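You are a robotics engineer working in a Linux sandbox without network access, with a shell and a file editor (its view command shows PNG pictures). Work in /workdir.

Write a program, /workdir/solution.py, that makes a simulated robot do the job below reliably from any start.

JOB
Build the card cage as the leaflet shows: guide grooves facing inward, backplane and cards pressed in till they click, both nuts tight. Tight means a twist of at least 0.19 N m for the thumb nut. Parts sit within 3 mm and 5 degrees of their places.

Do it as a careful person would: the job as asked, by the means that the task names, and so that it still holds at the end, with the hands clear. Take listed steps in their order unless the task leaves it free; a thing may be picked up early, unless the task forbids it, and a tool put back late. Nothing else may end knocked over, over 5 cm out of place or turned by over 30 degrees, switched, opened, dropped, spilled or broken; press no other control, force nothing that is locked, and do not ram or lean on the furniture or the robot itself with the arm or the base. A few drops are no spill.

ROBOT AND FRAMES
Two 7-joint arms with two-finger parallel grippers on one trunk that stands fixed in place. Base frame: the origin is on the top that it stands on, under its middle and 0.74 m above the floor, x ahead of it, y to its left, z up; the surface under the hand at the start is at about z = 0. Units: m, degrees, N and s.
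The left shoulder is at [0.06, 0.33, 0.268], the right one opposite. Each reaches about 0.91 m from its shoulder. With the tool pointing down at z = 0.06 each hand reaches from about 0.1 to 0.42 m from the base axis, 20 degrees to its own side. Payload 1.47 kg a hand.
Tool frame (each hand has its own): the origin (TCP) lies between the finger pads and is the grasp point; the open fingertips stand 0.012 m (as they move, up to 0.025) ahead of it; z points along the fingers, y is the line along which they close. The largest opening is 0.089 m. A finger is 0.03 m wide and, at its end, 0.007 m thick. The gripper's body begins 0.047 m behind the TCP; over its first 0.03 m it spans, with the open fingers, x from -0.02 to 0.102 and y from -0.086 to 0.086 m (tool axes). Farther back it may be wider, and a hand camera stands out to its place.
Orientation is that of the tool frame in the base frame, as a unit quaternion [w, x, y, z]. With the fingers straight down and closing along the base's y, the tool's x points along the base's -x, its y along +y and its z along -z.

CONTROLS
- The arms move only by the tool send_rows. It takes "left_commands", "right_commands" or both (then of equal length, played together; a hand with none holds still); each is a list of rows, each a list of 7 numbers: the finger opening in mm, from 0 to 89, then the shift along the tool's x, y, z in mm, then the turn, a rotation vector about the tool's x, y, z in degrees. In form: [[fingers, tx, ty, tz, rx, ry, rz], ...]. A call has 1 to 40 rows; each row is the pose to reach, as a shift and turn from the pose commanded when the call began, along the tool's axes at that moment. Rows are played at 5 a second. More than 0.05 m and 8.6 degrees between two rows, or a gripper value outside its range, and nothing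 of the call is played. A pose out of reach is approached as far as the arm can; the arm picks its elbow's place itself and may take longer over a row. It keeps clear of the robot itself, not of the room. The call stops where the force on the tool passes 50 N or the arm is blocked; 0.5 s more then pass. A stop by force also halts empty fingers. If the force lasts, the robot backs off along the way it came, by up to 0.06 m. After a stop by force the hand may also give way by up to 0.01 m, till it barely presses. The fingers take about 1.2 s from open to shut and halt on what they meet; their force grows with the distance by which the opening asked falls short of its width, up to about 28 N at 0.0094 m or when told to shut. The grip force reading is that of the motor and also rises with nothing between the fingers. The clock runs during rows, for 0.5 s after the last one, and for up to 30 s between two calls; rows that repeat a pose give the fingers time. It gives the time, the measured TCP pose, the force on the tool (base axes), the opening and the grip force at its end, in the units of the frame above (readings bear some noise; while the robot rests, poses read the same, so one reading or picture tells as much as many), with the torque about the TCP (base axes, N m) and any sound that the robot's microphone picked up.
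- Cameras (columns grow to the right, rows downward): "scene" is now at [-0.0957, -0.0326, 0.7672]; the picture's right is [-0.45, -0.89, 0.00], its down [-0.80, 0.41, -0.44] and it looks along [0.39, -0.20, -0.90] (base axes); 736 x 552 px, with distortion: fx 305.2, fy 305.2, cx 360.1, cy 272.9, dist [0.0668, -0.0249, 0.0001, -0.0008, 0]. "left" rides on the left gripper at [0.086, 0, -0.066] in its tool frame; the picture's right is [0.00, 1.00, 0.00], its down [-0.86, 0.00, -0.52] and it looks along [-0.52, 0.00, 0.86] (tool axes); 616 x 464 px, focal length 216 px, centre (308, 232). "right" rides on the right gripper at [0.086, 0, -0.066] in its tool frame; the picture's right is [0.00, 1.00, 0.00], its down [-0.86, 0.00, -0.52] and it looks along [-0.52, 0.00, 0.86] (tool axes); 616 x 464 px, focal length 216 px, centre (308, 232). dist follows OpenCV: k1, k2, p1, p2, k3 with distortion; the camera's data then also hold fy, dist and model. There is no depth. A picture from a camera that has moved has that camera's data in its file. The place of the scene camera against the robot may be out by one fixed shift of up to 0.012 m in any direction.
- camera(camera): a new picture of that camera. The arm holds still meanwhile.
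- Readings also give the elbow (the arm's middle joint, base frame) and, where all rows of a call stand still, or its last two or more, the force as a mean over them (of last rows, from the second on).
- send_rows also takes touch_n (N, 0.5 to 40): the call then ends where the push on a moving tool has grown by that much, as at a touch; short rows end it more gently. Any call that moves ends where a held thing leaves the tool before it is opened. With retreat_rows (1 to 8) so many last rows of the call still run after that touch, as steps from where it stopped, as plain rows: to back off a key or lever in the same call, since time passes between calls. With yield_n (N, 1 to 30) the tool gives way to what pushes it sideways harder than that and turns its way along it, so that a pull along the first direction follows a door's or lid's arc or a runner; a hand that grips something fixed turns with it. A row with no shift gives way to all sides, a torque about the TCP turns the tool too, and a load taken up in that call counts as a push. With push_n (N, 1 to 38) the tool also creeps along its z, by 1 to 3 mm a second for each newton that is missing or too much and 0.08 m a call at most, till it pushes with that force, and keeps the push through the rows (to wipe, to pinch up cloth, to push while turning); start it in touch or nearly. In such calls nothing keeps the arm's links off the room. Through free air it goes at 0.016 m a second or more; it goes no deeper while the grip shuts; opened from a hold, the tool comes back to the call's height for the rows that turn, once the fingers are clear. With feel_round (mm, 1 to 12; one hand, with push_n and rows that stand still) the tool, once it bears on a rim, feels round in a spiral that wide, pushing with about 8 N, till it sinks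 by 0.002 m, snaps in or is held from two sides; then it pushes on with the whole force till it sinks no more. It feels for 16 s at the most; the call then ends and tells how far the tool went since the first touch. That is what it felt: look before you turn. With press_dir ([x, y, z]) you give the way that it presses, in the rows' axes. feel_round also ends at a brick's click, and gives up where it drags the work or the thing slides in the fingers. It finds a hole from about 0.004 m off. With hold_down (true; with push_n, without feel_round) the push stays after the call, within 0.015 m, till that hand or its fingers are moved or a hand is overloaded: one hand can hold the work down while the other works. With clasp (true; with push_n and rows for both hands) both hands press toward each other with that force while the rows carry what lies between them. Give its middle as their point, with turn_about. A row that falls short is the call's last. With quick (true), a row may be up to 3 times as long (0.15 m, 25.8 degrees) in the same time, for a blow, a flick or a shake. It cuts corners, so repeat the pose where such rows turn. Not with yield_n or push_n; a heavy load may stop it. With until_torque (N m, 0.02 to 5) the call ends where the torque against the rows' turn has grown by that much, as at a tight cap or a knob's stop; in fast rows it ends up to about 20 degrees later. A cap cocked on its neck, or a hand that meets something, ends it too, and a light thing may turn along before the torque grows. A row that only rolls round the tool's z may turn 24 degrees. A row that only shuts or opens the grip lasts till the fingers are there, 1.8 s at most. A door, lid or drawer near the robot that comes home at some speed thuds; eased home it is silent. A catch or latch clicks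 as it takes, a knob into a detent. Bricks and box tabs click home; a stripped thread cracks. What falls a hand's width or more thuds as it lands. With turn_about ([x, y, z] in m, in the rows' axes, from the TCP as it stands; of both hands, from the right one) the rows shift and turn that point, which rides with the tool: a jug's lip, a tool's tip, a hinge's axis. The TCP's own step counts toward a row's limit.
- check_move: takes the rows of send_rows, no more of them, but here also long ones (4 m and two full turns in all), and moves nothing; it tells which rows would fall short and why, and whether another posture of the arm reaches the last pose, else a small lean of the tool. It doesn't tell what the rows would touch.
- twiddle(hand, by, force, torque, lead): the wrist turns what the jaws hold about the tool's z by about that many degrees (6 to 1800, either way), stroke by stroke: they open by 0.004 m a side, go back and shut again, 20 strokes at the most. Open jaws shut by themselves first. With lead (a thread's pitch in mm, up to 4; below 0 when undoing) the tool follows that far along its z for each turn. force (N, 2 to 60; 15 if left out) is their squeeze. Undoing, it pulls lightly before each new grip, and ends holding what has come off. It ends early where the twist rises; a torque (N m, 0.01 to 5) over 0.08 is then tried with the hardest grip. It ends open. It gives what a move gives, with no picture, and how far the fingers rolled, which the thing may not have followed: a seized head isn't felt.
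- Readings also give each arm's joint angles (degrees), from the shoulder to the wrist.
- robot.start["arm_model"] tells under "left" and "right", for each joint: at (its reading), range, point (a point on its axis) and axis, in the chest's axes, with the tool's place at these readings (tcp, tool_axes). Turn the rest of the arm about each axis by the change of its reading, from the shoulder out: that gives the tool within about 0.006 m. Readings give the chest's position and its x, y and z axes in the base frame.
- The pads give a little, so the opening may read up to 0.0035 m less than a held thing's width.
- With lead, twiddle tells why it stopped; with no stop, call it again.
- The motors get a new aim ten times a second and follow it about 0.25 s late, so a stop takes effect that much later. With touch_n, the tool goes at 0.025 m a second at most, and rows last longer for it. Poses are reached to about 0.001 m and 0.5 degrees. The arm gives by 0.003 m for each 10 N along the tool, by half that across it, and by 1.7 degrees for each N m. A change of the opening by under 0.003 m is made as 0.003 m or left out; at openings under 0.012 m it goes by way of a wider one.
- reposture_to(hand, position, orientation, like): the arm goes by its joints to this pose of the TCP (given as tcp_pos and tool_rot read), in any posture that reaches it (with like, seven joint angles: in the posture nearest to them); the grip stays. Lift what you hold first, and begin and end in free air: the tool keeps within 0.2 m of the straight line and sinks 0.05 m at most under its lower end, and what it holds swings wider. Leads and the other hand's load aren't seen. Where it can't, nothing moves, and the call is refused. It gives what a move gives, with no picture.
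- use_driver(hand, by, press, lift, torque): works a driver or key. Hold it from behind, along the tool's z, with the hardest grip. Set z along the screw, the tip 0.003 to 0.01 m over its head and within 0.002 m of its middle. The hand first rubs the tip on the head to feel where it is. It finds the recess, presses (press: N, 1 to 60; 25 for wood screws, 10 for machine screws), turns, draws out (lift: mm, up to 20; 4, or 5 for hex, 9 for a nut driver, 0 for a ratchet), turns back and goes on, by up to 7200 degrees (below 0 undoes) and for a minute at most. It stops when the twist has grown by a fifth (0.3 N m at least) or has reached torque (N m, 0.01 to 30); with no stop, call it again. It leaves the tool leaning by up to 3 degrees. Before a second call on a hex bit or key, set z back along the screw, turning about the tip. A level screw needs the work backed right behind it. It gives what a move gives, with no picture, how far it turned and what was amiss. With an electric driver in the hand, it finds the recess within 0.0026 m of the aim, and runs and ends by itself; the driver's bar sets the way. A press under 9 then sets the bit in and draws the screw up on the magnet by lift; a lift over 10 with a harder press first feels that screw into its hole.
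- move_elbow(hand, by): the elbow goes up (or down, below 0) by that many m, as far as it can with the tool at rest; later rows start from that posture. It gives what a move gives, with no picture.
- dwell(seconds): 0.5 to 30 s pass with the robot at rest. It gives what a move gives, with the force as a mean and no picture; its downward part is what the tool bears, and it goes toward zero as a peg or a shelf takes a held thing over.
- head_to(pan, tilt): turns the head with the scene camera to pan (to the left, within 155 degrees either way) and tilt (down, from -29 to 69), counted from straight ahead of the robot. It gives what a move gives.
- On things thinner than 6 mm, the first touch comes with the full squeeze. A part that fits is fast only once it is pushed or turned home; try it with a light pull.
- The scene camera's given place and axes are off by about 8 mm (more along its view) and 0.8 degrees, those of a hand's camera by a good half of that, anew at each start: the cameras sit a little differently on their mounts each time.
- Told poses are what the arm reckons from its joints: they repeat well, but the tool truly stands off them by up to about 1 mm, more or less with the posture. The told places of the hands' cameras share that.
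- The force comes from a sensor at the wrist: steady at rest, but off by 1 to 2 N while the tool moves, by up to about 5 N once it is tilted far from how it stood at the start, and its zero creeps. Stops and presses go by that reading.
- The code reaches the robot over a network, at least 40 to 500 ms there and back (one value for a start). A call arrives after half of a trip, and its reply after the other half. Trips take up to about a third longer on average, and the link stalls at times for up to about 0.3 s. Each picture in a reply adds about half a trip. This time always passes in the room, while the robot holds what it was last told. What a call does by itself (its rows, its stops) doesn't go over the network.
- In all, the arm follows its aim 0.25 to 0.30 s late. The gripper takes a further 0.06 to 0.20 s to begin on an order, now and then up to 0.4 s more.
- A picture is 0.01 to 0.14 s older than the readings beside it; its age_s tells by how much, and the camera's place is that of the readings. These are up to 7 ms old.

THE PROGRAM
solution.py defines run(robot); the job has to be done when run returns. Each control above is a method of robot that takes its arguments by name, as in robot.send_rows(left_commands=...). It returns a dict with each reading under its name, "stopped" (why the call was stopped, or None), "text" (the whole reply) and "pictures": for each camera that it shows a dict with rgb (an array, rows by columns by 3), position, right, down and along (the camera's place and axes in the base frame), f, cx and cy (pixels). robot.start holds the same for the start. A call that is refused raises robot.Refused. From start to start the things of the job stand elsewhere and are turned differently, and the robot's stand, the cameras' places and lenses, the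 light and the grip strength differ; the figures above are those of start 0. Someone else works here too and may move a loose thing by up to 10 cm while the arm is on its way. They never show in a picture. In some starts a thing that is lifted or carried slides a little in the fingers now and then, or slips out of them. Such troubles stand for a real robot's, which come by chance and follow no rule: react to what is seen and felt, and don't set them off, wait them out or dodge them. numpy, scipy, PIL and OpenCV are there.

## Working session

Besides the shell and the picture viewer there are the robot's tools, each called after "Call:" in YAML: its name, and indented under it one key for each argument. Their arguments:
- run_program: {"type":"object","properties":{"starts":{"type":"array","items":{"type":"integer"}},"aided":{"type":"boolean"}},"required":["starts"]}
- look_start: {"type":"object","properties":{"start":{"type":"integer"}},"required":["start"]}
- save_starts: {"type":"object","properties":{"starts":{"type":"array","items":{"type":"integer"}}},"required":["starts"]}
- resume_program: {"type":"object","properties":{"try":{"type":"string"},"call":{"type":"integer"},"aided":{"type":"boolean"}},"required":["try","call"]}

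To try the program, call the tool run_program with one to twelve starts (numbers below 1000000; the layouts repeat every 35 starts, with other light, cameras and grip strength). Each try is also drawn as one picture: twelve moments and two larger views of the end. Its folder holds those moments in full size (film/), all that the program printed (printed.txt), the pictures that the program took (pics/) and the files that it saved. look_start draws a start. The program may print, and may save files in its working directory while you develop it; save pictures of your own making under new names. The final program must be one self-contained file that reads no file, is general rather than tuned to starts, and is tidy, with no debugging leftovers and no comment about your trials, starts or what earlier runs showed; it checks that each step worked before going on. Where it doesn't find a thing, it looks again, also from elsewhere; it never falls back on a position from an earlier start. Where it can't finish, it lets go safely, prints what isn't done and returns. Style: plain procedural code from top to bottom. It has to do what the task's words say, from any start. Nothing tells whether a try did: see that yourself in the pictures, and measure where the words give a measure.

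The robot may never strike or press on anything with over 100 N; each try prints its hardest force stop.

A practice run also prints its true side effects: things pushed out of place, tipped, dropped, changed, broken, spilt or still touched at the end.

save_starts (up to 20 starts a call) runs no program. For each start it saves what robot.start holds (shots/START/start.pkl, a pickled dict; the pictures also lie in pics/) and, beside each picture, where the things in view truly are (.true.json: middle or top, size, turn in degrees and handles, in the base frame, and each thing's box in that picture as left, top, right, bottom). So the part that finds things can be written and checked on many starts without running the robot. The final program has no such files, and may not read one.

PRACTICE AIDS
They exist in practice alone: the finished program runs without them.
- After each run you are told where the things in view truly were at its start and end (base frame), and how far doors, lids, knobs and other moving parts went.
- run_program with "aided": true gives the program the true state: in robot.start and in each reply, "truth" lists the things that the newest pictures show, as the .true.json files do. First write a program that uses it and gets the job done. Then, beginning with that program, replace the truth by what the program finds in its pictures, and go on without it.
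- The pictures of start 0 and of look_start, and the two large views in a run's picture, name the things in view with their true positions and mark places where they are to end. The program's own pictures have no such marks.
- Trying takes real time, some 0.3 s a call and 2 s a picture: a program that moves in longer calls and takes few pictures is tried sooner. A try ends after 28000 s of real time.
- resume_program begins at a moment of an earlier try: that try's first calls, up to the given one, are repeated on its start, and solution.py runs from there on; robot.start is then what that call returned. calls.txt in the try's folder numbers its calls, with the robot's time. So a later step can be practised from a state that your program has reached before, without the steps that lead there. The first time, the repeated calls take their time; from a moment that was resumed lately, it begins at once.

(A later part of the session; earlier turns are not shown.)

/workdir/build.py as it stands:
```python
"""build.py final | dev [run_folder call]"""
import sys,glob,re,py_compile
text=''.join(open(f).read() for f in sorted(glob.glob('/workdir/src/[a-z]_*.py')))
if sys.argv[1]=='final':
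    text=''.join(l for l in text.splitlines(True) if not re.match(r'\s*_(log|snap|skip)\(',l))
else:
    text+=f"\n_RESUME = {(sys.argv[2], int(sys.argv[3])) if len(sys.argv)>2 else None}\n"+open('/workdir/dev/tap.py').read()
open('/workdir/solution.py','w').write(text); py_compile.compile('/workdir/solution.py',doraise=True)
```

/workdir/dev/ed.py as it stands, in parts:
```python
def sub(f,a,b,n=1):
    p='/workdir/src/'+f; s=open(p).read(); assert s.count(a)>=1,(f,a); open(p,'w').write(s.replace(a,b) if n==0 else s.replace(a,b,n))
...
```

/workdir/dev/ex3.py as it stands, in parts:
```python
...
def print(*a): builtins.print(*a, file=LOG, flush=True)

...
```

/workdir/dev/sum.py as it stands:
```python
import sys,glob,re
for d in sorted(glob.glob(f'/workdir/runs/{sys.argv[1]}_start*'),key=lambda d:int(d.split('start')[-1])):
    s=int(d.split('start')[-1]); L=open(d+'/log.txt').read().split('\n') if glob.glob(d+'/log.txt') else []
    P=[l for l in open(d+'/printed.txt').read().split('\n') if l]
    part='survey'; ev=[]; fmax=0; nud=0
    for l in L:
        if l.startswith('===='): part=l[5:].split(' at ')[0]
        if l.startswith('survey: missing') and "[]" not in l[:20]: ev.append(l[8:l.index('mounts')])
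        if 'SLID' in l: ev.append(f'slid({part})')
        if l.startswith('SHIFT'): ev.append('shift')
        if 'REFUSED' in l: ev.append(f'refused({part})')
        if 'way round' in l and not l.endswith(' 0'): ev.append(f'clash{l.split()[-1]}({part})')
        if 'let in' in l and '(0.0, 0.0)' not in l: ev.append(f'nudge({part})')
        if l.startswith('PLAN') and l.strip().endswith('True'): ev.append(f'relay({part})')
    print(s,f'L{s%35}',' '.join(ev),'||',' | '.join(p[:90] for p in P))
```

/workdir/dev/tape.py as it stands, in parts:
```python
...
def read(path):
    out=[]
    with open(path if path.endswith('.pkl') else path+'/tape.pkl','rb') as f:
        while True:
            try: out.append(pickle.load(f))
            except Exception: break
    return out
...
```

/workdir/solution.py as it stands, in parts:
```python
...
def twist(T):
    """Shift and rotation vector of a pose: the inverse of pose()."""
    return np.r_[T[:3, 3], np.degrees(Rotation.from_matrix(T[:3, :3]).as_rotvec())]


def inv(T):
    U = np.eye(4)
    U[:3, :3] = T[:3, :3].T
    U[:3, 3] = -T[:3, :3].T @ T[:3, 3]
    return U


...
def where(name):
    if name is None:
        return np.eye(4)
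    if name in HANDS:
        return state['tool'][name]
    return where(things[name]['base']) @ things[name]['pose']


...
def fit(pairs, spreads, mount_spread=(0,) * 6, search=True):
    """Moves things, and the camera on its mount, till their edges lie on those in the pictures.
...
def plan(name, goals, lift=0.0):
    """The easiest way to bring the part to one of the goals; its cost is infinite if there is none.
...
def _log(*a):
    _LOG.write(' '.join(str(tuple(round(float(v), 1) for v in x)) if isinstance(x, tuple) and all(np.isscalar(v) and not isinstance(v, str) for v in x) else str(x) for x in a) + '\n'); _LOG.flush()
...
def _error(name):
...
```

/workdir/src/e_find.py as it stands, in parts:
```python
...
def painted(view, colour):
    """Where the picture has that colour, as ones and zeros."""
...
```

Call:
run_program:
  starts: [55,70,58,69,75,76,77,78,79,80,81,82]
  aided: true

```text
start 55: the program ran to its end; ended at 909 s after 384 calls; force stops 0; side effects: none; picture: runs/034_start55/film.png
truly, at the start (base frame, m): cage chassis middle [0.263, 0.06, 0.065], turned -91.0 degrees; card guide middle [0.349, 0.405, 0.048], turned 90.0 degrees; card guide middle [0.349, 0.365, 0.048], turned 90.0 degrees; card guide middle [0.349, 0.325, 0.048], turned 90.0 degrees; card guide middle [0.349, 0.285, 0.048], turned 90.0 degrees; card guide middle [0.401, 0.405, 0.048], turned -90.0 degrees; card guide middle [0.401, 0.365, 0.048], turned -90.0 degrees; card guide middle [0.401, 0.325, 0.048], turned -90.0 degrees; card guide middle [0.401, 0.285, 0.048], turned -90.0 degrees; hold-down bar middle [0.112, 0.143, 0.006], turned 60.0 degrees; backplane middle [0.385, 0.515, 0.008], turned 148.0 degrees; red card middle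 [0.345, -0.172, 0.053], turned -90.0 degrees; green card middle [0.345, -0.084, 0.053], turned -90.0 degrees; blue card middle [0.345, -0.216, 0.053], turned -90.0 degrees; yellow card middle [0.345, -0.128, 0.053], turned -90.0 degrees; thumb nut middle [0.127, -0.005, 0.007], turned -44.0 degrees
truly, at the end (base frame, m): cage chassis middle [0.263, 0.06, 0.065], turned -91.0 degrees; card guide middle [0.314, 0.0, 0.054], turned -91.0 degrees; card guide middle [0.314, 0.04, 0.054], turned -91.0 degrees; card guide middle [0.315, 0.08, 0.053], turned -91.0 degrees; card guide middle [0.316, 0.12, 0.053], turned -91.0 degrees; card guide middle [0.21, 0.001, 0.054], turned 89.0 degrees; card guide middle [0.211, 0.041, 0.054], turned 90.0 degrees; card guide middle [0.211, 0.081, 0.053], turned 89.0 degrees; card guide middle [0.211, 0.121, 0.053], turned 89.0 degrees; hold-down bar middle [0.293, 0.06, 0.11], turned 90.0 degrees; backplane middle [0.263, 0.06, 0.022], turned -91.0 degrees; red card middle [0.264, 0.12, 0.071], turned -91.0 degrees; green card middle [0.263, 0.08, 0.071], turned -91.0 degrees; blue card middle [0.263, 0.04, 0.071], turned -91.0 degrees; yellow card middle [0.262, 0.0, 0.071], turned -91.0 degrees; thumb nut middle [0.292, -0.044, 0.123], turned -28.0 degrees
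the cage is built

start 70: the program ran to its end; ended at 992 s after 402 calls; force stops 0; side effects: none; picture: runs/034_start70/film.png
truly, at the start (base frame, m): cage chassis middle [0.266, -0.231, 0.064], turned -9.0 degrees; card guide middle [0.349, 0.055, 0.048], turned 90.0 degrees; card guide middle [0.349, 0.015, 0.048], turned 90.0 degrees; card guide middle [0.349, -0.025, 0.048], turned 90.0 degrees; card guide middle [0.349, -0.065, 0.048], turned 90.0 degrees; card guide middle [0.401, 0.055, 0.048], turned -90.0 degrees; card guide middle [0.401, 0.015, 0.048], turned -90.0 degrees; card guide middle [0.401, -0.025, 0.048], turned -90.0 degrees; card guide middle [0.401, -0.065, 0.048], turned -90.0 degrees; hold-down bar middle [0.09, -0.587, 0.006], turned 98.0 degrees; backplane middle [0.167, 0.083, 0.008], turned -126.0 degrees; red card middle [0.345, -0.522, 0.053], turned -90.0 degrees; green card middle [0.345, -0.434, 0.053], turned -90.0 degrees; blue card middle [0.345, -0.566, 0.053], turned -90.0 degrees; yellow card middle [0.345, -0.478, 0.053], turned -90.0 degrees; thumb nut middle [0.223, -0.399, 0.007], turned 77.0 degrees
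truly, at the end (base frame, m): cage chassis middle [0.266, -0.231, 0.064], turned -9.0 degrees; card guide middle [0.333, -0.189, 0.053], turned -9.0 degrees; card guide middle [0.294, -0.182, 0.053], turned -9.0 degrees; card guide middle [0.254, -0.176, 0.053], turned -9.0 degrees; card guide middle [0.214, -0.17, 0.053], turned -9.0 degrees; card guide middle [0.318, -0.291, 0.053], turned 171.0 degrees; card guide middle [0.278, -0.285, 0.053], turned 171.0 degrees; card guide middle [0.238, -0.279, 0.053], turned 171.0 degrees; card guide middle [0.199, -0.273, 0.053], turned 171.0 degrees; hold-down bar middle [0.271, -0.201, 0.109], turned 171.0 degrees; backplane middle [0.266, -0.231, 0.022], turned -9.0 degrees; red card middle [0.207, -0.222, 0.07], turned -9.0 degrees; green card middle [0.246, -0.228, 0.07], turned -9.0 degrees; blue card middle [0.286, -0.234, 0.07], turned -9.0 degrees; yellow card middle [0.325, -0.24, 0.07], turned -9.0 degrees; thumb nut middle [0.168, -0.185, 0.122], turned 147.0 degrees
guide 1: stopped (left hand): the held thing left the tool; the commanded pose is now the measured one
red card: stopped in row 5 (right hand): the held thing left the tool; the commanded pose is now the measured one
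the cage is built

start 58: the program ran to its end; ended at 944 s after 446 calls; force stops 0; side effects: none; picture: runs/034_start58/film.png
truly, at the start (base frame, m): cage chassis middle [0.339, 0.024, 0.064], turned 16.0 degrees; card guide middle [0.349, 0.355, 0.048], turned 90.0 degrees; card guide middle [0.349, 0.315, 0.048], turned 90.0 degrees; card guide middle [0.349, 0.275, 0.048], turned 90.0 degrees; card guide middle [0.349, 0.235, 0.048], turned 90.0 degrees; card guide middle [0.401, 0.355, 0.048], turned -90.0 degrees; card guide middle [0.401, 0.315, 0.048], turned -90.0 degrees; card guide middle [0.401, 0.275, 0.048], turned -90.0 degrees; card guide middle [0.401, 0.235, 0.048], turned -90.0 degrees; hold-down bar middle [0.215, -0.234, 0.006], turned -85.0 degrees; backplane middle [0.077, 0.173, 0.008], turned -158.0 degrees; red card middle [0.345, -0.222, 0.053], turned -90.0 degrees; green card middle [0.345, -0.134, 0.053], turned -90.0 degrees; blue card middle [0.345, -0.266, 0.053], turned -90.0 degrees; yellow card middle [0.345, -0.178, 0.053], turned -90.0 degrees; thumb nut middle [0.504, -0.356, 0.007], turned 167.0 degrees
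truly, at the end (base frame, m): cage chassis middle [0.339, 0.024, 0.064], turned 16.0 degrees; card guide middle [0.382, 0.09, 0.053], turned 16.0 degrees; card guide middle [0.344, 0.079, 0.053], turned 16.0 degrees; card guide middle [0.305, 0.068, 0.053], turned 16.0 degrees; card guide middle [0.267, 0.057, 0.053], turned 15.0 degrees; card guide middle [0.411, -0.01, 0.053], turned -164.0 degrees; card guide middle [0.372, -0.021, 0.053], turned -164.0 degrees; card guide middle [0.334, -0.032, 0.053], turned -163.0 degrees; card guide middle [0.295, -0.043, 0.053], turned -164.0 degrees; hold-down bar middle [0.33, 0.052, 0.109], turned 16.0 degrees; backplane middle [0.339, 0.024, 0.022], turned 16.0 degrees; red card middle [0.281, 0.007, 0.07], turned 16.0 degrees; green card middle [0.319, 0.018, 0.07], turned 16.0 degrees; blue card middle [0.358, 0.029, 0.07], turned 16.0 degrees; yellow card middle [0.396, 0.04, 0.07], turned 16.0 degrees; thumb nut middle [0.43, 0.081, 0.122], turned -159.0 degrees
bar: stopped in row 6 (left hand): the held thing left the tool; the commanded pose is now the measured one
the cage is built

start 69: the program ran to its end; ended at 889 s after 378 calls; force stops 0; side effects: none; picture: runs/034_start69/film.png
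truly, at the start (base frame, m): cage chassis middle [0.225, -0.155, 0.064], turned 37.0 degrees; card guide middle [0.349, 0.155, 0.048], turned 90.0 degrees; card guide middle [0.349, 0.115, 0.048], turned 90.0 degrees; card guide middle [0.349, 0.075, 0.048], turned 90.0 degrees; card guide middle [0.349, 0.035, 0.048], turned 90.0 degrees; card guide middle [0.401, 0.155, 0.048], turned -90.0 degrees; card guide middle [0.401, 0.115, 0.048], turned -90.0 degrees; card guide middle [0.401, 0.075, 0.048], turned -90.0 degrees; card guide middle [0.401, 0.035, 0.048], turned -90.0 degrees; hold-down bar middle [0.161, -0.543, 0.006], turned 71.0 degrees; backplane middle [0.142, 0.092, 0.008], turned -66.0 degrees; red card middle [0.345, -0.422, 0.053], turned -90.0 degrees; green card middle [0.345, -0.334, 0.053], turned -90.0 degrees; blue card middle [0.345, -0.466, 0.053], turned -90.0 degrees; yellow card middle [0.345, -0.378, 0.053], turned -90.0 degrees; thumb nut middle [0.284, -0.616, 0.007], turned 150.0 degrees
truly, at the end (base frame, m): cage chassis middle [0.23, -0.148, 0.064], turned 36.0 degrees; card guide middle [0.249, -0.07, 0.053], turned 36.0 degrees; card guide middle [0.216, -0.094, 0.053], turned 35.0 degrees; card guide middle [0.184, -0.117, 0.053], turned 36.0 degrees; card guide middle [0.151, -0.141, 0.053], turned 36.0 degrees; card guide middle [0.309, -0.155, 0.053], turned -144.0 degrees; card guide middle [0.277, -0.179, 0.053], turned -144.0 degrees; card guide middle [0.244, -0.202, 0.053], turned -144.0 degrees; card guide middle [0.212, -0.225, 0.053], turned -144.0 degrees; hold-down bar middle [0.213, -0.123, 0.109], turned -144.0 degrees; backplane middle [0.23, -0.148, 0.022], turned 36.0 degrees; red card middle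 [0.181, -0.183, 0.07], turned 36.0 degrees; green card middle [0.214, -0.159, 0.07], turned 36.0 degrees; blue card middle [0.246, -0.136, 0.07], turned 36.0 degrees; yellow card middle [0.279, -0.113, 0.07], turned 36.0 degrees; thumb nut middle [0.297, -0.063, 0.122], turned -127.0 degrees
the cage is built

start 75: the program ran to its end; ended at 1239 s after 511 calls; force stops 0; side effects: none; picture: runs/034_start75/film.png
truly, at the start (base frame, m): cage chassis middle [0.278, 0.325, 0.065], turned 76.0 degrees; card guide middle [0.349, 0.655, 0.048], turned 90.0 degrees; card guide middle [0.349, 0.615, 0.048], turned 90.0 degrees; card guide middle [0.349, 0.575, 0.048], turned 90.0 degrees; card guide middle [0.349, 0.535, 0.048], turned 90.0 degrees; card guide middle [0.401, 0.655, 0.048], turned -90.0 degrees; card guide middle [0.401, 0.615, 0.048], turned -90.0 degrees; card guide middle [0.401, 0.575, 0.048], turned -90.0 degrees; card guide middle [0.401, 0.535, 0.048], turned -90.0 degrees; hold-down bar middle [0.093, 0.109, 0.006], turned -9.0 degrees; backplane middle [0.173, 0.597, 0.008], turned -66.0 degrees; red card middle [0.345, 0.078, 0.053], turned -90.0 degrees; green card middle [0.345, 0.166, 0.053], turned -90.0 degrees; blue card middle [0.345, 0.034, 0.053], turned -90.0 degrees; yellow card middle [0.345, 0.122, 0.053], turned -90.0 degrees; thumb nut middle [0.388, -0.08, 0.007], turned 14.0 degrees
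truly, at the end (base frame, m): cage chassis middle [0.278, 0.325, 0.065], turned 76.0 degrees; card guide middle [0.242, 0.396, 0.053], turned 76.0 degrees; card guide middle [0.232, 0.358, 0.053], turned 76.0 degrees; card guide middle [0.222, 0.319, 0.054], turned 76.0 degrees; card guide middle [0.212, 0.28, 0.054], turned 76.0 degrees; card guide middle [0.343, 0.37, 0.053], turned -104.0 degrees; card guide middle [0.333, 0.332, 0.053], turned -104.0 degrees; card guide middle [0.323, 0.293, 0.054], turned -104.0 degrees; card guide middle [0.313, 0.255, 0.054], turned -104.0 degrees; hold-down bar middle [0.249, 0.333, 0.11], turned 76.0 degrees; backplane middle [0.278, 0.325, 0.022], turned 76.0 degrees; red card middle [0.263, 0.267, 0.071], turned 75.0 degrees; green card middle [0.273, 0.306, 0.071], turned 75.0 degrees; blue card middle [0.283, 0.345, 0.071], turned 76.0 degrees; yellow card middle [0.292, 0.384, 0.071], turned 76.0 degrees; thumb nut middle [0.223, 0.232, 0.123], turned 168.0 degrees
first nut: stopped in row 6 (left hand): the held thing left the tool; the commanded pose is now the measured one
first nut: reposture_to was refused: it found no way there; nothing moved
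the cage is built

start 76: the program ran to its end; ended at 924 s after 371 calls; force stops 0; side effects: none; picture: runs/034_start76/film.png
truly, at the start (base frame, m): cage chassis middle [0.413, -0.29, 0.064], turned 37.0 degrees; card guide middle [0.208, 0.003, 0.048], turned 135.0 degrees; card guide middle [0.236, -0.025, 0.048], turned 135.0 degrees; card guide middle [0.264, -0.054, 0.048], turned 135.0 degrees; card guide middle [0.293, -0.082, 0.048], turned 135.0 degrees; card guide middle [0.245, 0.04, 0.048], turned -45.0 degrees; card guide middle [0.273, 0.011, 0.048], turned -45.0 degrees; card guide middle [0.301, -0.017, 0.048], turned -45.0 degrees; card guide middle [0.33, -0.045, 0.048], turned -45.0 degrees; hold-down bar middle [0.467, -0.624, 0.006], turned -172.0 degrees; backplane middle [0.187, -0.213, 0.008], turned -1.0 degrees; red card middle [0.613, -0.408, 0.053], turned -45.0 degrees; green card middle [0.551, -0.346, 0.053], turned -45.0 degrees; blue card middle [0.644, -0.439, 0.053], turned -45.0 degrees; yellow card middle [0.582, -0.377, 0.053], turned -45.0 degrees; thumb nut middle [0.622, -0.65, 0.007], turned 81.0 degrees
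truly, at the end (base frame, m): cage chassis middle [0.413, -0.29, 0.064], turned 37.0 degrees; card guide middle [0.43, -0.212, 0.053], turned 37.0 degrees; card guide middle [0.398, -0.236, 0.053], turned 37.0 degrees; card guide middle [0.366, -0.26, 0.053], turned 37.0 degrees; card guide middle [0.334, -0.283, 0.053], turned 37.0 degrees; card guide middle [0.492, -0.296, 0.053], turned -143.0 degrees; card guide middle [0.46, -0.319, 0.053], turned -143.0 degrees; card guide middle [0.428, -0.343, 0.053], turned -143.0 degrees; card guide middle [0.396, -0.367, 0.053], turned -144.0 degrees; hold-down bar middle [0.396, -0.265, 0.109], turned -144.0 degrees; backplane middle [0.413, -0.29, 0.022], turned 36.0 degrees; red card middle [0.365, -0.325, 0.07], turned 37.0 degrees; green card middle [0.397, -0.301, 0.07], turned 37.0 degrees; blue card middle [0.429, -0.278, 0.07], turned 37.0 degrees; yellow card middle [0.461, -0.254, 0.07], turned 37.0 degrees; thumb nut middle [0.312, -0.327, 0.122], turned 106.0 degrees
the cage is built

start 77: the program ran to its end; ended at 814 s after 377 calls; force stops 0; side effects: none; picture: runs/034_start77/film.png
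truly, at the start (base frame, m): cage chassis middle [0.327, 0.171, 0.064], turned 4.0 degrees; card guide middle [0.349, 0.505, 0.048], turned 90.0 degrees; card guide middle [0.349, 0.465, 0.048], turned 90.0 degrees; card guide middle [0.349, 0.425, 0.048], turned 90.0 degrees; card guide middle [0.349, 0.385, 0.048], turned 90.0 degrees; card guide middle [0.401, 0.505, 0.048], turned -90.0 degrees; card guide middle [0.401, 0.465, 0.048], turned -90.0 degrees; card guide middle [0.401, 0.425, 0.048], turned -90.0 degrees; card guide middle [0.401, 0.385, 0.048], turned -90.0 degrees; hold-down bar middle [0.092, 0.096, 0.006], turned -84.0 degrees; backplane middle [0.22, 0.499, 0.008], turned 5.0 degrees; red card middle [0.345, -0.072, 0.053], turned -90.0 degrees; green card middle [0.345, 0.016, 0.053], turned -90.0 degrees; blue card middle [0.345, -0.116, 0.053], turned -90.0 degrees; yellow card middle [0.345, -0.028, 0.053], turned -90.0 degrees; thumb nut middle [0.264, -0.198, 0.007], turned -22.0 degrees
truly, at the end (base frame, m): cage chassis middle [0.327, 0.171, 0.064], turned 4.0 degrees; card guide middle [0.384, 0.226, 0.053], turned 4.0 degrees; card guide middle [0.344, 0.224, 0.053], turned 3.0 degrees; card guide middle [0.304, 0.222, 0.053], turned 4.0 degrees; card guide middle [0.264, 0.219, 0.053], turned 4.0 degrees; card guide middle [0.391, 0.122, 0.053], turned -177.0 degrees; card guide middle [0.35, 0.12, 0.053], turned -176.0 degrees; card guide middle [0.311, 0.118, 0.053], turned -176.0 degrees; card guide middle [0.271, 0.115, 0.053], turned -177.0 degrees; hold-down bar middle [0.326, 0.201, 0.109], turned -177.0 degrees; backplane middle [0.327, 0.171, 0.022], turned 3.0 degrees; red card middle [0.267, 0.167, 0.07],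 turned 4.0 degrees; green card middle [0.307, 0.17, 0.07], turned 3.0 degrees; blue card middle [0.347, 0.172, 0.07], turned 4.0 degrees; yellow card middle [0.387, 0.175, 0.07], turned 4.0 degrees; thumb nut middle [0.222, 0.194, 0.122], turned 4.0 degrees
the cage is built

start 78: the program ran to its end; ended at 899 s after 369 calls; force stops 0; side effects: none; picture: runs/034_start78/film.png
truly, at the start (base frame, m): cage chassis middle [0.359, -0.268, 0.064], turned -24.0 degrees; card guide middle [0.208, 0.003, 0.048], turned 135.0 degrees; card guide middle [0.236, -0.025, 0.048], turned 135.0 degrees; card guide middle [0.264, -0.054, 0.048], turned 135.0 degrees; card guide middle [0.293, -0.082, 0.048], turned 135.0 degrees; card guide middle [0.245, 0.04, 0.048], turned -45.0 degrees; card guide middle [0.273, 0.011, 0.048], turned -45.0 degrees; card guide middle [0.301, -0.017, 0.048], turned -45.0 degrees; card guide middle [0.33, -0.045, 0.048], turned -45.0 degrees; hold-down bar middle [0.364, -0.61, 0.006], turned 124.0 degrees; backplane middle [0.127, -0.123, 0.008], turned -164.0 degrees; red card middle [0.613, -0.408, 0.053], turned -45.0 degrees; green card middle [0.551, -0.346, 0.053], turned -45.0 degrees; blue card middle [0.644, -0.439, 0.053], turned -45.0 degrees; yellow card middle [0.582, -0.377, 0.053], turned -45.0 degrees; thumb nut middle [0.815, -0.455, 0.007], turned -110.0 degrees
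truly, at the end (base frame, m): cage chassis middle [0.359, -0.268, 0.064], turned -24.0 degrees; card guide middle [0.435, -0.244, 0.053], turned -24.0 degrees; card guide middle [0.398, -0.228, 0.053], turned -24.0 degrees; card guide middle [0.362, -0.212, 0.053], turned -24.0 degrees; card guide middle [0.325, -0.196, 0.053], turned -24.0 degrees; card guide middle [0.393, -0.339, 0.053], turned 156.0 degrees; card guide middle [0.357, -0.324, 0.053], turned 156.0 degrees; card guide middle [0.32, -0.308, 0.053], turned 156.0 degrees; card guide middle [0.283, -0.291, 0.053], turned 156.0 degrees; hold-down bar middle [0.371, -0.241, 0.109], turned 156.0 degrees; backplane middle [0.359, -0.268, 0.022], turned -24.0 degrees; red card middle [0.304, -0.244, 0.07], turned -24.0 degrees; green card middle [0.341, -0.26, 0.07], turned -24.0 degrees; blue card middle [0.378, -0.276, 0.07], turned -24.0 degrees; yellow card middle [0.414, -0.292, 0.07], turned -24.0 degrees; thumb nut middle [0.467, -0.282, 0.122], turned -127.0 degrees
the cage is built

start 79: the program ran to its end; ended at 866 s after 364 calls; force stops 0; side effects: none; picture: runs/034_start79/film.png
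truly, at the start (base frame, m): cage chassis middle [0.374, 0.145, 0.064], turned -101.0 degrees; card guide middle [0.349, 0.455, 0.048], turned 90.0 degrees; card guide middle [0.349, 0.415, 0.048], turned 90.0 degrees; card guide middle [0.349, 0.375, 0.048], turned 90.0 degrees; card guide middle [0.349, 0.335, 0.048], turned 90.0 degrees; card guide middle [0.401, 0.455, 0.048], turned -90.0 degrees; card guide middle [0.401, 0.415, 0.048], turned -90.0 degrees; card guide middle [0.401, 0.375, 0.048], turned -90.0 degrees; card guide middle [0.401, 0.335, 0.048], turned -90.0 degrees; hold-down bar middle [0.111, -0.035, 0.006], turned -88.0 degrees; backplane middle [0.279, 0.57, 0.008], turned -154.0 degrees; red card middle [0.345, -0.122, 0.053], turned -90.0 degrees; green card middle [0.345, -0.034, 0.053], turned -90.0 degrees; blue card middle [0.345, -0.166, 0.053], turned -90.0 degrees; yellow card middle [0.345, -0.078, 0.053], turned -90.0 degrees; thumb nut middle [0.307, -0.319, 0.007], turned 68.0 degrees
truly, at the end (base frame, m): cage chassis middle [0.374, 0.145, 0.064], turned -101.0 degrees; card guide middle [0.414, 0.076, 0.053], turned -102.0 degrees; card guide middle [0.421, 0.115, 0.053], turned -100.0 degrees; card guide middle [0.429, 0.155, 0.053], turned -101.0 degrees; card guide middle [0.436, 0.194, 0.053], turned -100.0 degrees; card guide middle [0.312, 0.095, 0.053], turned 80.0 degrees; card guide middle [0.319, 0.134, 0.053], turned 79.0 degrees; card guide middle [0.326, 0.174, 0.053], turned 80.0 degrees; card guide middle [0.334, 0.213, 0.053], turned 79.0 degrees; hold-down bar middle [0.403, 0.139, 0.109], turned -101.0 degrees; backplane middle [0.374, 0.145, 0.022], turned -101.0 degrees; red card middle [0.385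, 0.204, 0.07], turned -101.0 degrees; green card middle [0.377, 0.164, 0.07], turned -101.0 degrees; blue card middle [0.37, 0.125, 0.07], turned -101.0 degrees; yellow card middle [0.363, 0.086, 0.07], turned -101.0 degrees; thumb nut middle [0.384, 0.037, 0.122], turned 106.0 degrees
the cage is built

start 80: the program ran to its end; ended at 828 s after 367 calls; force stops 0; side effects: none; picture: runs/034_start80/film.png
truly, at the start (base frame, m): cage chassis middle [0.273, 0.115, 0.064], turned -17.0 degrees; card guide middle [0.349, 0.355, 0.048], turned 90.0 degrees; card guide middle [0.349, 0.315, 0.048], turned 90.0 degrees; card guide middle [0.349, 0.275, 0.048], turned 90.0 degrees; card guide middle [0.349, 0.235, 0.048], turned 90.0 degrees; card guide middle [0.401, 0.355, 0.048], turned -90.0 degrees; card guide middle [0.401, 0.315, 0.048], turned -90.0 degrees; card guide middle [0.401, 0.275, 0.048], turned -90.0 degrees; card guide middle [0.401, 0.235, 0.048], turned -90.0 degrees; hold-down bar middle [0.221, -0.342, 0.006], turned -87.0 degrees; backplane middle [0.21, 0.346, 0.008], turned 72.0 degrees; red card middle [0.345, -0.222, 0.053], turned -90.0 degrees; green card middle [0.345, -0.134, 0.053], turned -90.0 degrees; blue card middle [0.345, -0.266, 0.053], turned -90.0 degrees; yellow card middle [0.345, -0.178, 0.053], turned -90.0 degrees; thumb nut middle [0.114, -0.125, 0.007], turned 35.0 degrees
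truly, at the end (base frame, m): cage chassis middle [0.273, 0.115, 0.064], turned -17.0 degrees; card guide middle [0.345, 0.147, 0.053], turned -17.0 degrees; card guide middle [0.307, 0.159, 0.053], turned -17.0 degrees; card guide middle [0.23, 0.182, 0.053], turned -17.0 degrees; card guide middle [0.315, 0.048, 0.053], turned 163.0 degrees; card guide middle [0.277, 0.06, 0.053], turned 162.0 degrees; card guide middle [0.238, 0.071, 0.053], turned 163.0 degrees; card guide middle [0.2, 0.083, 0.053], turned 163.0 degrees; hold-down bar middle [0.282, 0.144, 0.109], turned -17.0 degrees; backplane middle [0.273, 0.115, 0.022], turned -17.0 degrees; red card middle [0.215, 0.133, 0.07], turned -17.0 degrees; green card middle [0.254, 0.121, 0.07], turned -17.0 degrees; blue card middle [0.292, 0.109, 0.07], turned -17.0 degrees; yellow card middle [0.33, 0.098, 0.07], turned -17.0 degrees; thumb nut middle [0.182, 0.174, 0.122], turned 37.0 degrees; thumb nut middle [0.381, 0.114, 0.122], turned 133.0 degrees
the cage is built

start 81: the program ran to its end; ended at 951 s after 413 calls; force stops 0; side effects: none; picture: runs/034_start81/film.png
truly, at the start (base frame, m): cage chassis middle [0.195, -0.039, 0.064], turned -165.0 degrees; card guide middle [0.349, 0.255, 0.048], turned 90.0 degrees; card guide middle [0.349, 0.215, 0.048], turned 90.0 degrees; card guide middle [0.349, 0.175, 0.048], turned 90.0 degrees; card guide middle [0.349, 0.135, 0.048], turned 90.0 degrees; card guide middle [0.401, 0.255, 0.048], turned -90.0 degrees; card guide middle [0.401, 0.215, 0.048], turned -90.0 degrees; card guide middle [0.401, 0.175, 0.048], turned -90.0 degrees; card guide middle [0.401, 0.135, 0.048], turned -90.0 degrees; hold-down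 bar middle [0.195, -0.352, 0.006], turned -123.0 degrees; backplane middle [0.146, 0.166, 0.008], turned -159.0 degrees; red card middle [0.345, -0.322, 0.053], turned -90.0 degrees; green card middle [0.345, -0.234, 0.053], turned -90.0 degrees; blue card middle [0.345, -0.366, 0.053], turned -90.0 degrees; yellow card middle [0.345, -0.278, 0.053], turned -90.0 degrees; thumb nut middle [0.483, -0.298, 0.007], turned -174.0 degrees
truly, at the end (base frame, m): cage chassis middle [0.195, -0.039, 0.064], turned -165.0 degrees; card guide middle [0.151, -0.105, 0.053], turned -164.0 degrees; card guide middle [0.19, -0.094, 0.053], turned -164.0 degrees; card guide middle [0.228, -0.084, 0.053], turned -164.0 degrees; card guide middle [0.267, -0.073, 0.053], turned -165.0 degrees; card guide middle [0.124, -0.005, 0.053], turned 15.0 degrees; card guide middle [0.162, 0.006, 0.053], turned 15.0 degrees; card guide middle [0.201, 0.017, 0.053], turned 15.0 degrees; card guide middle [0.239, 0.027, 0.053], turned 15.0 degrees; hold-down bar middle [0.204, -0.068, 0.109], turned -164.0 degrees; backplane middle [0.195, -0.039, 0.022], turned -165.0 degrees; red card middle [0.253, -0.023, 0.07], turned -165.0 degrees; green card middle [0.215, -0.034, 0.07], turned -164.0 degrees; blue card middle [0.176, -0.044, 0.07], turned -165.0 degrees; yellow card middle [0.138, -0.055, 0.07], turned -165.0 degrees; thumb nut middle [0.103, -0.096, 0.122], turned -105.0 degrees
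second nut: the second nut is not where it was
the cage is built

start 82: the program ran to its end; ended at 898 s after 372 calls; force stops 0; side effects: none; picture: runs/034_start82/film.png
truly, at the start (base frame, m): cage chassis middle [0.266, -0.124, 0.064], turned -17.0 degrees; card guide middle [0.349, 0.155, 0.048], turned 90.0 degrees; card guide middle [0.349, 0.115, 0.048], turned 90.0 degrees; card guide middle [0.349, 0.075, 0.048], turned 90.0 degrees; card guide middle [0.349, 0.035, 0.048], turned 90.0 degrees; card guide middle [0.401, 0.155, 0.048], turned -90.0 degrees; card guide middle [0.401, 0.115, 0.048], turned -90.0 degrees; card guide middle [0.401, 0.075, 0.048], turned -90.0 degrees; card guide middle [0.401, 0.035, 0.048], turned -90.0 degrees; hold-down bar middle [0.55, -0.584, 0.006], turned 72.0 degrees; backplane middle [0.173, 0.103, 0.008], turned 119.0 degrees; red card middle [0.345, -0.422, 0.053], turned -90.0 degrees; green card middle [0.345, -0.334, 0.053], turned -90.0 degrees; blue card middle [0.345, -0.466, 0.053], turned -90.0 degrees; yellow card middle [0.345, -0.378, 0.053], turned -90.0 degrees; thumb nut middle [0.199, -0.318, 0.007], turned 41.0 degrees
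truly, at the end (base frame, m): cage chassis middle [0.266, -0.124, 0.064], turned -17.0 degrees; card guide middle [0.338, -0.091, 0.053], turned -17.0 degrees; card guide middle [0.3, -0.08, 0.053], turned -18.0 degrees; card guide middle [0.261, -0.068, 0.053], turned -17.0 degrees; card guide middle [0.223, -0.057, 0.053], turned -17.0 degrees; card guide middle [0.308, -0.191, 0.053], turned 163.0 degrees; card guide middle [0.269, -0.179, 0.053], turned 163.0 degrees; card guide middle [0.231, -0.168, 0.053], turned 163.0 degrees; card guide middle [0.193, -0.156, 0.053], turned 163.0 degrees; hold-down bar middle [0.274, -0.095, 0.109], turned 163.0 degrees; backplane middle [0.266, -0.124, 0.022], turned -17.0 degrees; red card middle [0.208, -0.107, 0.07], turned -17.0 degrees; green card middle [0.246, -0.118, 0.07], turned -17.0 degrees; blue card middle [0.285, -0.129, 0.07], turned -17.0 degrees; yellow card middle [0.323, -0.141, 0.07], turned -17.0 degrees; thumb nut middle [0.175, -0.065, 0.122], turned 103.0 degrees
green card: stopped in row 6 (right hand): the held thing left the tool; the commanded pose is now the measured one
the cage is built
```

```bash
cd /workdir && cp -r src src_v7 && python3 dev/sum.py 034 | cut -c1-260; for d in runs/034_start*; do echo -n "$d "; grep "nut height" $d/log.txt | awk '{printf "%.1f ", $3}'; grep -c "twid.*STOP" $d/log.txt; done; grep -h "twid" runs/034_start76/log.txt | cut -c1-420
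```

```text
55 L20 relay(aside second nut) || the cage is built
58 L23 slid(backplane) slid(backplane) slid(guide 1) slid(guide 1) slid(guide 4) slid(guide 4) nudge(second nut) nudge(second nut) || bar: stopped in row 6 (left hand): the held thing left the tool; the commanded pose is now | the cage is built
69 L34 shift slid(guide 8) || the cage is built
70 L0 slid(guide 1) slid(guide 1) slid(guide 7) slid(guide 7) || guide 1: stopped (left hand): the held thing left the tool; the commanded pose is now the  | red card: stopped in row 5 (right hand): the held thing left the tool; the commanded pose  | the cage 
75 L5 slid(guide 2) slid(guide 2) relay(first nut) refused(first nut) refused(first nut) refused(first nut) refused(first nut) refused(first nut) refused(first nut) refused(first nut) refused(first nut) relay(first nut) relay(first nut) refused(first nut) refu
76 L6 missing ['second nut']  || the cage is built
77 L7 slid(backplane) slid(backplane) slid(backplane) slid(backplane) slid(guide 5) slid(guide 5) || the cage is built
78 L8 slid(backplane) slid(backplane) slid(backplane) slid(backplane) slid(guide 7) slid(guide 7) slid(blue card) slid(blue card) slid(bar) || the cage is built
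79 L9  || the cage is built
80 L10 slid(bar) || the cage is built
81 L11 slid(bar) || second nut: the second nut is not where it was | the cage is built
82 L12  || green card: stopped in row 6 (right hand): the held thing left the tool; the commanded pos | the cage is built
runs/034_start55 117.8 115.4 118.9 116.0 115.8 2
runs/034_start58 118.0 112.8 116.4 113.2 2
runs/034_start69 119.0 114.3 118.2 116.0 2
runs/034_start70 120.1 116.5 118.2 115.8 2
runs/034_start75 117.8 113.5 113.3 119.6 115.5 2
runs/034_start76 119.0 115.2 117.7 115.5 2
runs/034_start77 118.3 115.4 115.3 118.8 116.6 116.3 2
runs/034_start78 120.7 118.5 117.1 112.3 112.5 2
runs/034_start79 117.5 114.4 113.7 118.4 115.3 2
runs/034_start80 118.1 115.2 114.7 118.0 112.8 2
runs/034_start81 118.4 112.9 117.7 115.3 2
runs/034_start82 118.1 115.9 117.8 115.7 2
  [335] 658s twid r {'by': 1800, 'torque': 0.28} p=[ 312.1 -327.4  147.3] F=[1.0, -0.2, 0.1] M=[0.02, 0.15, 0.01] g=37.7  fingers rolled: 1160.0 | strokes: 7
  [338] 735s twid r {'by': 1800, 'torque': 0.28} p=[ 312.1 -327.2  143.5] F=[0.8, -0.4, 0.5] M=[0.03, 0.11, 0.02] g=37.7 STOP the twist at the wrist rose to the torque asked for fingers rolled: 1006.0 | strokes: 8 | stopped: 
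  [363] 841s twid r {'by': 1800, 'torque': 0.28} p=[ 478.8 -203.5  145.2] F=[0.7, -0.1, 0.7] M=[-0.01, 0.1, 0.0] g=37.7  fingers rolled: 1130.0 | strokes: 7
  [366] 918s twid r {'by': 1800, 'torque': 0.28} p=[ 479.2 -203.   143. ] F=[0.7, -0.4, 0.3] M=[0.05, 0.1, 0.0] g=37.7 STOP the twist at the wrist rose to the torque asked for fingers rolled: 1028.0 | strokes: 8 | stopped: 
```

```bash
cd /workdir && python3 build.py final && wc solution.py && python3 -m pyflakes solution.py 2>&1 | head; grep -n -E "\b_[a-z]+\(|_tb|truth|open\(" solution.py | head; awk 'length>130' solution.py | cut -c1-170; python3 - <<'E'
import ast,re
s=open('/workdir/solution.py').read(); t=ast.parse(s)
names=[n.name for n in t.body if isinstance(n,ast.FunctionDef)]+[x.id for n in t.body if isinstance(n,ast.Assign) for tg in n.targets for x in ast.walk(tg) if isinstance(x,ast.Name)]
print('unused:',[n for n in names if len(re.findall(r'\b'+n+r'\b',s))<2])
for f in t.body:
    if isinstance(f,ast.FunctionDef):
        st={x.id for x in ast.walk(f) if isinstance(x,ast.Name) and isinstance(x.ctx,ast.Store)}|{a.arg for a in f.args.args}
        ld={x.id for x in ast.walk(f) if isinstance(x,ast.Name) and isinstance(x.ctx,ast.Load)}
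        if st-ld-{'_'}: print(f.name,st-ld-{'_'})
E
```

```text
 1794 11308 82846 solution.py
python3.13: No module named pyflakes
609:        if match > 0.55 and not overlap(blocks(T, core), (frames, halves), -1) and (name != 'spot' or is_open(T)):
880:def is_open(T):
unused: []
colour_maps {'plan'}
refit_rider {'T'}
```

```bash
cd /workdir && ls && wc -l src/* solution.py && grep -n "def refit_rider" -A32 src/*.py
```

```text
__pycache__
build.py
dev
mk.sh
pics
runs
shots
solution.py
src
src_v0
src_v1
src_v2
src_v3
src_v4
src_v5pre
src_v6
src_v7
src_v7pre
start0
tools_common.py
    61 src/a_geom.py
   196 src/b_shape.py
    78 src/c_arm.py
   195 src/d_see.py
   104 src/e_find.py
    72 src/f_world.py
   269 src/g_plan.py
   178 src/h_move.py
   276 src/i_know.py
   390 src/j_work.py
  1794 solution.py
  3613 total
src/i_know.py:94:def refit_rider(name, view, spreads):
src/i_know.py-95-    """Corrects the pose of a part against the thing in which it stands; returns the match."""
src/i_know.py-96-    T = where(name)
src/i_know.py-97-    match = fit([(name, view)], {name: spreads}, search=max(spreads) > 2)
src/i_know.py-98-    _log('   rider', name, round(match, 2), twist(inv(T) @ where(name)), _error(name))
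src/i_know.py-99-    return match
src/i_know.py-100-
src/i_know.py-101-
src/i_know.py-102-def support(views, T, samples):
src/i_know.py-103-    """How strongly the pictures show an edge at each sample."""
src/i_know.py-104-    traces = [trace(view, T, samples, 3) for view in views]
src/i_know.py-105-    return np.mean([(weight * np.exp(-0.5 * (offset / 1.2) ** 2)).max(1) for weight, offset, _, _ in traces], 0)
src/i_know.py-106-
src/i_know.py-107-
src/i_know.py-108-def refit_slide(name, views, pivot, guesses):
src/i_know.py-109-    """Tries whether the part has slid upright and tipped about the pivot's x, by about these (mm, degrees).
src/i_know.py-110-
src/i_know.py-111-    Only a change that the pictures clearly bear out is taken.
src/i_know.py-112-    """
src/i_know.py-113-    start = best = where(name)
src/i_know.py-114-    base, samples = things[name]['base'], visible_edges(name, views[0])
src/i_know.py-115-    if len(samples[0]) == 0:
src/i_know.py-116-        return
src/i_know.py-117-    slope = trace(views[0], start, samples, 1)[2]
src/i_know.py-118-    for slide, tip in guesses:
src/i_know.py-119-        things['pivot'] = {'shape': shape([], []), 'pose': pivot, 'base': None}
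src/i_know.py-120-        put(name, start, 'pivot')
src/i_know.py-121-        fit([('pivot', view) for view in views], {'pivot': (0.1, 0.3, slide, tip + 0.05, 0.05, 0.05)})
src/i_know.py-122-        telling = abs(slope @ twist(inv(best) @ where(name))) > 2
src/i_know.py-123-        gain = (support(views, where(name), samples) - support(views, best, samples))[telling].sum() / (telling.sum() + 8)
src/i_know.py-124-        risen = base in HANDS and where('pivot')[2, 3] > pivot[2, 3] + 1
src/i_know.py-125-        if gain > (0.22 if tip else 0.17) + 0.15 * risen:
src/i_know.py-126-            best = where(name)
```

```bash
cd /workdir && grep -n "\bplan\b" src/*.py | head -50; cat build.py; cat dev/ed.py
```

```text
src/e_find.py:55:            for plan, picture in ((shown[k], weight * painted(view, colour)), (seen[k], weight)):
src/e_find.py:56:                plan += cv2.warpPerspective(picture, H, tuple(size), flags=cv2.INTER_LINEAR | cv2.WARP_INVERSE_MAP)
src/e_find.py:70:    for plan, (_, _, points) in zip(maps, groups):
src/e_find.py:73:            layer *= sum(plan[j:j + layer.shape[0], i:i + layer.shape[1]] for i, j in cells) / len(cells)
src/g_plan.py:134:def plan(name, goals, lift=0.0):
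src/g_plan.py:158:    cost = plan(name, alike(name, where(name)))['cost']
src/g_plan.py:198:        first = plan(name, ends, leeway_below(name, lying))
src/g_plan.py:210:    return plan_via(name, pose(), lambda: np.inf if is_hemmed_in(name) else plan(name, goals, lift)['cost'])
src/g_plan.py:217:        return plan(name, goals if name in CARDS else standing, leeway_below(name, False))['cost']
src/j_work.py:32:    way = {'cost': np.inf} if may_stand and (aside or not is_upright(name)) else plan(name, goals, lift)
"""build.py final | dev [run_folder call]"""
import sys,glob,re,py_compile
text=''.join(open(f).read() for f in sorted(glob.glob('/workdir/src/[a-z]_*.py')))
if sys.argv[1]=='final':
    text=''.join(l for l in text.splitlines(True) if not re.match(r'\s*_(log|snap|skip)\(',l))
else:
    text+=f"\n_RESUME = {(sys.argv[2], int(sys.argv[3])) if len(sys.argv)>2 else None}\n"+open('/workdir/dev/tap.py').read()
open('/workdir/solution.py','w').write(text); py_compile.compile('/workdir/solution.py',doraise=True)
def sub(f,a,b,n=1):
    p='/workdir/src/'+f; s=open(p).read(); assert s.count(a)>=1,(f,a); open(p,'w').write(s.replace(a,b) if n==0 else s.replace(a,b,n))
def between(f,a,b,new):
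    p='/workdir/src/'+f; s=open(p).read(); i=s.index(a); j=s.index(b,i) if b else len(s); open(p,'w').write(s[:i]+new+s[j:])
def append(f,new):
    open('/workdir/src/'+f,'a').write(new)
```

```bash
cd /workdir && sed -n 45,80p src/e_find.py && python3 - <<'E'
import sys; sys.path.insert(0,'dev')
from ed import *
sub('i_know.py','''    T = where(name)
    match = fit([(name, view)], {name: spreads}, search=max(spreads) > 2)
    _log('   rider', name, round(match, 2), twist(inv(T) @ where(name)), _error(name))
    return match
''','''    return fit([(name, view)], {name: spreads}, search=max(spreads) > 2)
''')
sub('e_find.py','''            for plan, picture in ((shown[k], weight * painted(view, colour)), (seen[k], weight)):
                plan += cv2''','''            for total, picture in ((shown[k], weight * painted(view, colour)), (seen[k], weight)):
                total += cv2''')
sub('e_find.py','''    for plan, (_, _, points) in zip(maps, groups):''','''    for chart, (_, _, points) in zip(maps, groups):''')
sub('e_find.py','''sum(plan[j:j''','''sum(chart[j:j''')
E
sed -n 45,80p src/e_find.py; python3 build.py final; wc solution.py
```

```text
def colour_maps(views, wanted, corner, size, screens):
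    """Plans of the bench, one for each (colour, height): the share of the views that show the colour there."""
    shown, seen = np.full((2, len(wanted), size[1], size[0]), 0.03, np.float32)
    shown *= 0.2
    for view in views:
        weight, U = outlook(view, screens), inv(eye(view))
        K = np.array([[view['f'], 0, view['centre'][0]], [0, view['f'], view['centre'][1]], [0, 0, 1]])
        for k, (colour, z) in enumerate(wanted):
            H = K @ U[:3] @ np.array([[CELL, 0, corner[0]], [0, CELL, corner[1]], [0, 0, z], [0, 0, 1]])
            for plan, picture in ((shown[k], weight * painted(view, colour)), (seen[k], weight)):
                plan += cv2.warpPerspective(picture, H, tuple(size), flags=cv2.INTER_LINEAR | cv2.WARP_INVERSE_MAP)
    return shown / seen


def likely_places(name, views, middle, reach, ignored=()):
    """The free poses on the bench, within reach (x, y) of the middle, at which the thing's colours fit best."""
    groups = things[name]['shape']['colours']
    frames, halves = solids(other for other in things if other not in (*family(name), *ignored))
    border = int(max(np.linalg.norm(points, axis=1).max() for _, _, points in groups) / CELL) + 2
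    half = np.ceil(np.array(reach) / CELL).astype(int)
    corner = np.array(middle) - (half + border) * CELL
    maps = colour_maps(views, [group[:2] for group in groups], corner, 2 * (half + border) + 1, (frames, halves + 4))
    yaws = np.arange(0, things[name]['symmetry'], 5.0)
    score = np.ones((len(yaws), 2 * half[1] + 1, 2 * half[0] + 1), np.float32)
    for plan, (_, _, points) in zip(maps, groups):
        for layer, yaw in zip(score, yaws):
            cells = np.rint(points @ pose(rz=yaw)[:2, :2].T / CELL).astype(int) + border
            layer *= sum(plan[j:j + layer.shape[0], i:i + layer.shape[1]] for i, j in cells) / len(cells)
    places = []
    for _ in range(8):
        k, j, i = np.unravel_index(score.argmax(), score.shape)
        match, T = score[k, j, i] ** (1 / len(groups)), pose(*corner + CELL * (np.array([i, j]) + border), rz=yaws[k])
        core = things[name]['shape']['boxes'][:1] + [(7, 7, 0), (-7, -7, 0)]
        if match > 0.55 and not overlap(blocks(T, core), (frames, halves), -1) and (name != 'spot' or is_open(T)):
            places.append((match, T))

def colour_maps(views, wanted, corner, size, screens):
    """Plans of the bench, one for each (colour, height): the share of the views that show the colour there."""
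    shown, seen = np.full((2, len(wanted), size[1], size[0]), 0.03, np.float32)
    shown *= 0.2
    for view in views:
        weight, U = outlook(view, screens), inv(eye(view))
        K = np.array([[view['f'], 0, view['centre'][0]], [0, view['f'], view['centre'][1]], [0, 0, 1]])
        for k, (colour, z) in enumerate(wanted):
            H = K @ U[:3] @ np.array([[CELL, 0, corner[0]], [0, CELL, corner[1]], [0, 0, z], [0, 0, 1]])
            for total, picture in ((shown[k], weight * painted(view, colour)), (seen[k], weight)):
                total += cv2.warpPerspective(picture, H, tuple(size), flags=cv2.INTER_LINEAR | cv2.WARP_INVERSE_MAP)
    return shown / seen


def likely_places(name, views, middle, reach, ignored=()):
    """The free poses on the bench, within reach (x, y) of the middle, at which the thing's colours fit best."""
    groups = things[name]['shape']['colours']
    frames, halves = solids(other for other in things if other not in (*family(name), *ignored))
    border = int(max(np.linalg.norm(points, axis=1).max() for _, _, points in groups) / CELL) + 2
    half = np.ceil(np.array(reach) / CELL).astype(int)
    corner = np.array(middle) - (half + border) * CELL
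    maps = colour_maps(views, [group[:2] for group in groups], corner, 2 * (half + border) + 1, (frames, halves + 4))
    yaws = np.arange(0, things[name]['symmetry'], 5.0)
    score = np.ones((len(yaws), 2 * half[1] + 1, 2 * half[0] + 1), np.float32)
    for chart, (_, _, points) in zip(maps, groups):
        for layer, yaw in zip(score, yaws):
            cells = np.rint(points @ pose(rz=yaw)[:2, :2].T / CELL).astype(int) + border
            layer *= sum(chart[j:j + layer.shape[0], i:i + layer.shape[1]] for i, j in cells) / len(cells)
    places = []
    for _ in range(8):
        k, j, i = np.unravel_index(score.argmax(), score.shape)
        match, T = score[k, j, i] ** (1 / len(groups)), pose(*corner + CELL * (np.array([i, j]) + border), rz=yaws[k])
        core = things[name]['shape']['boxes'][:1] + [(7, 7, 0), (-7, -7, 0)]
        if match > 0.55 and not overlap(blocks(T, core), (frames, halves), -1) and (name != 'spot' or is_open(T)):
            places.append((match, T))
 1792 11302 82812 solution.py
```

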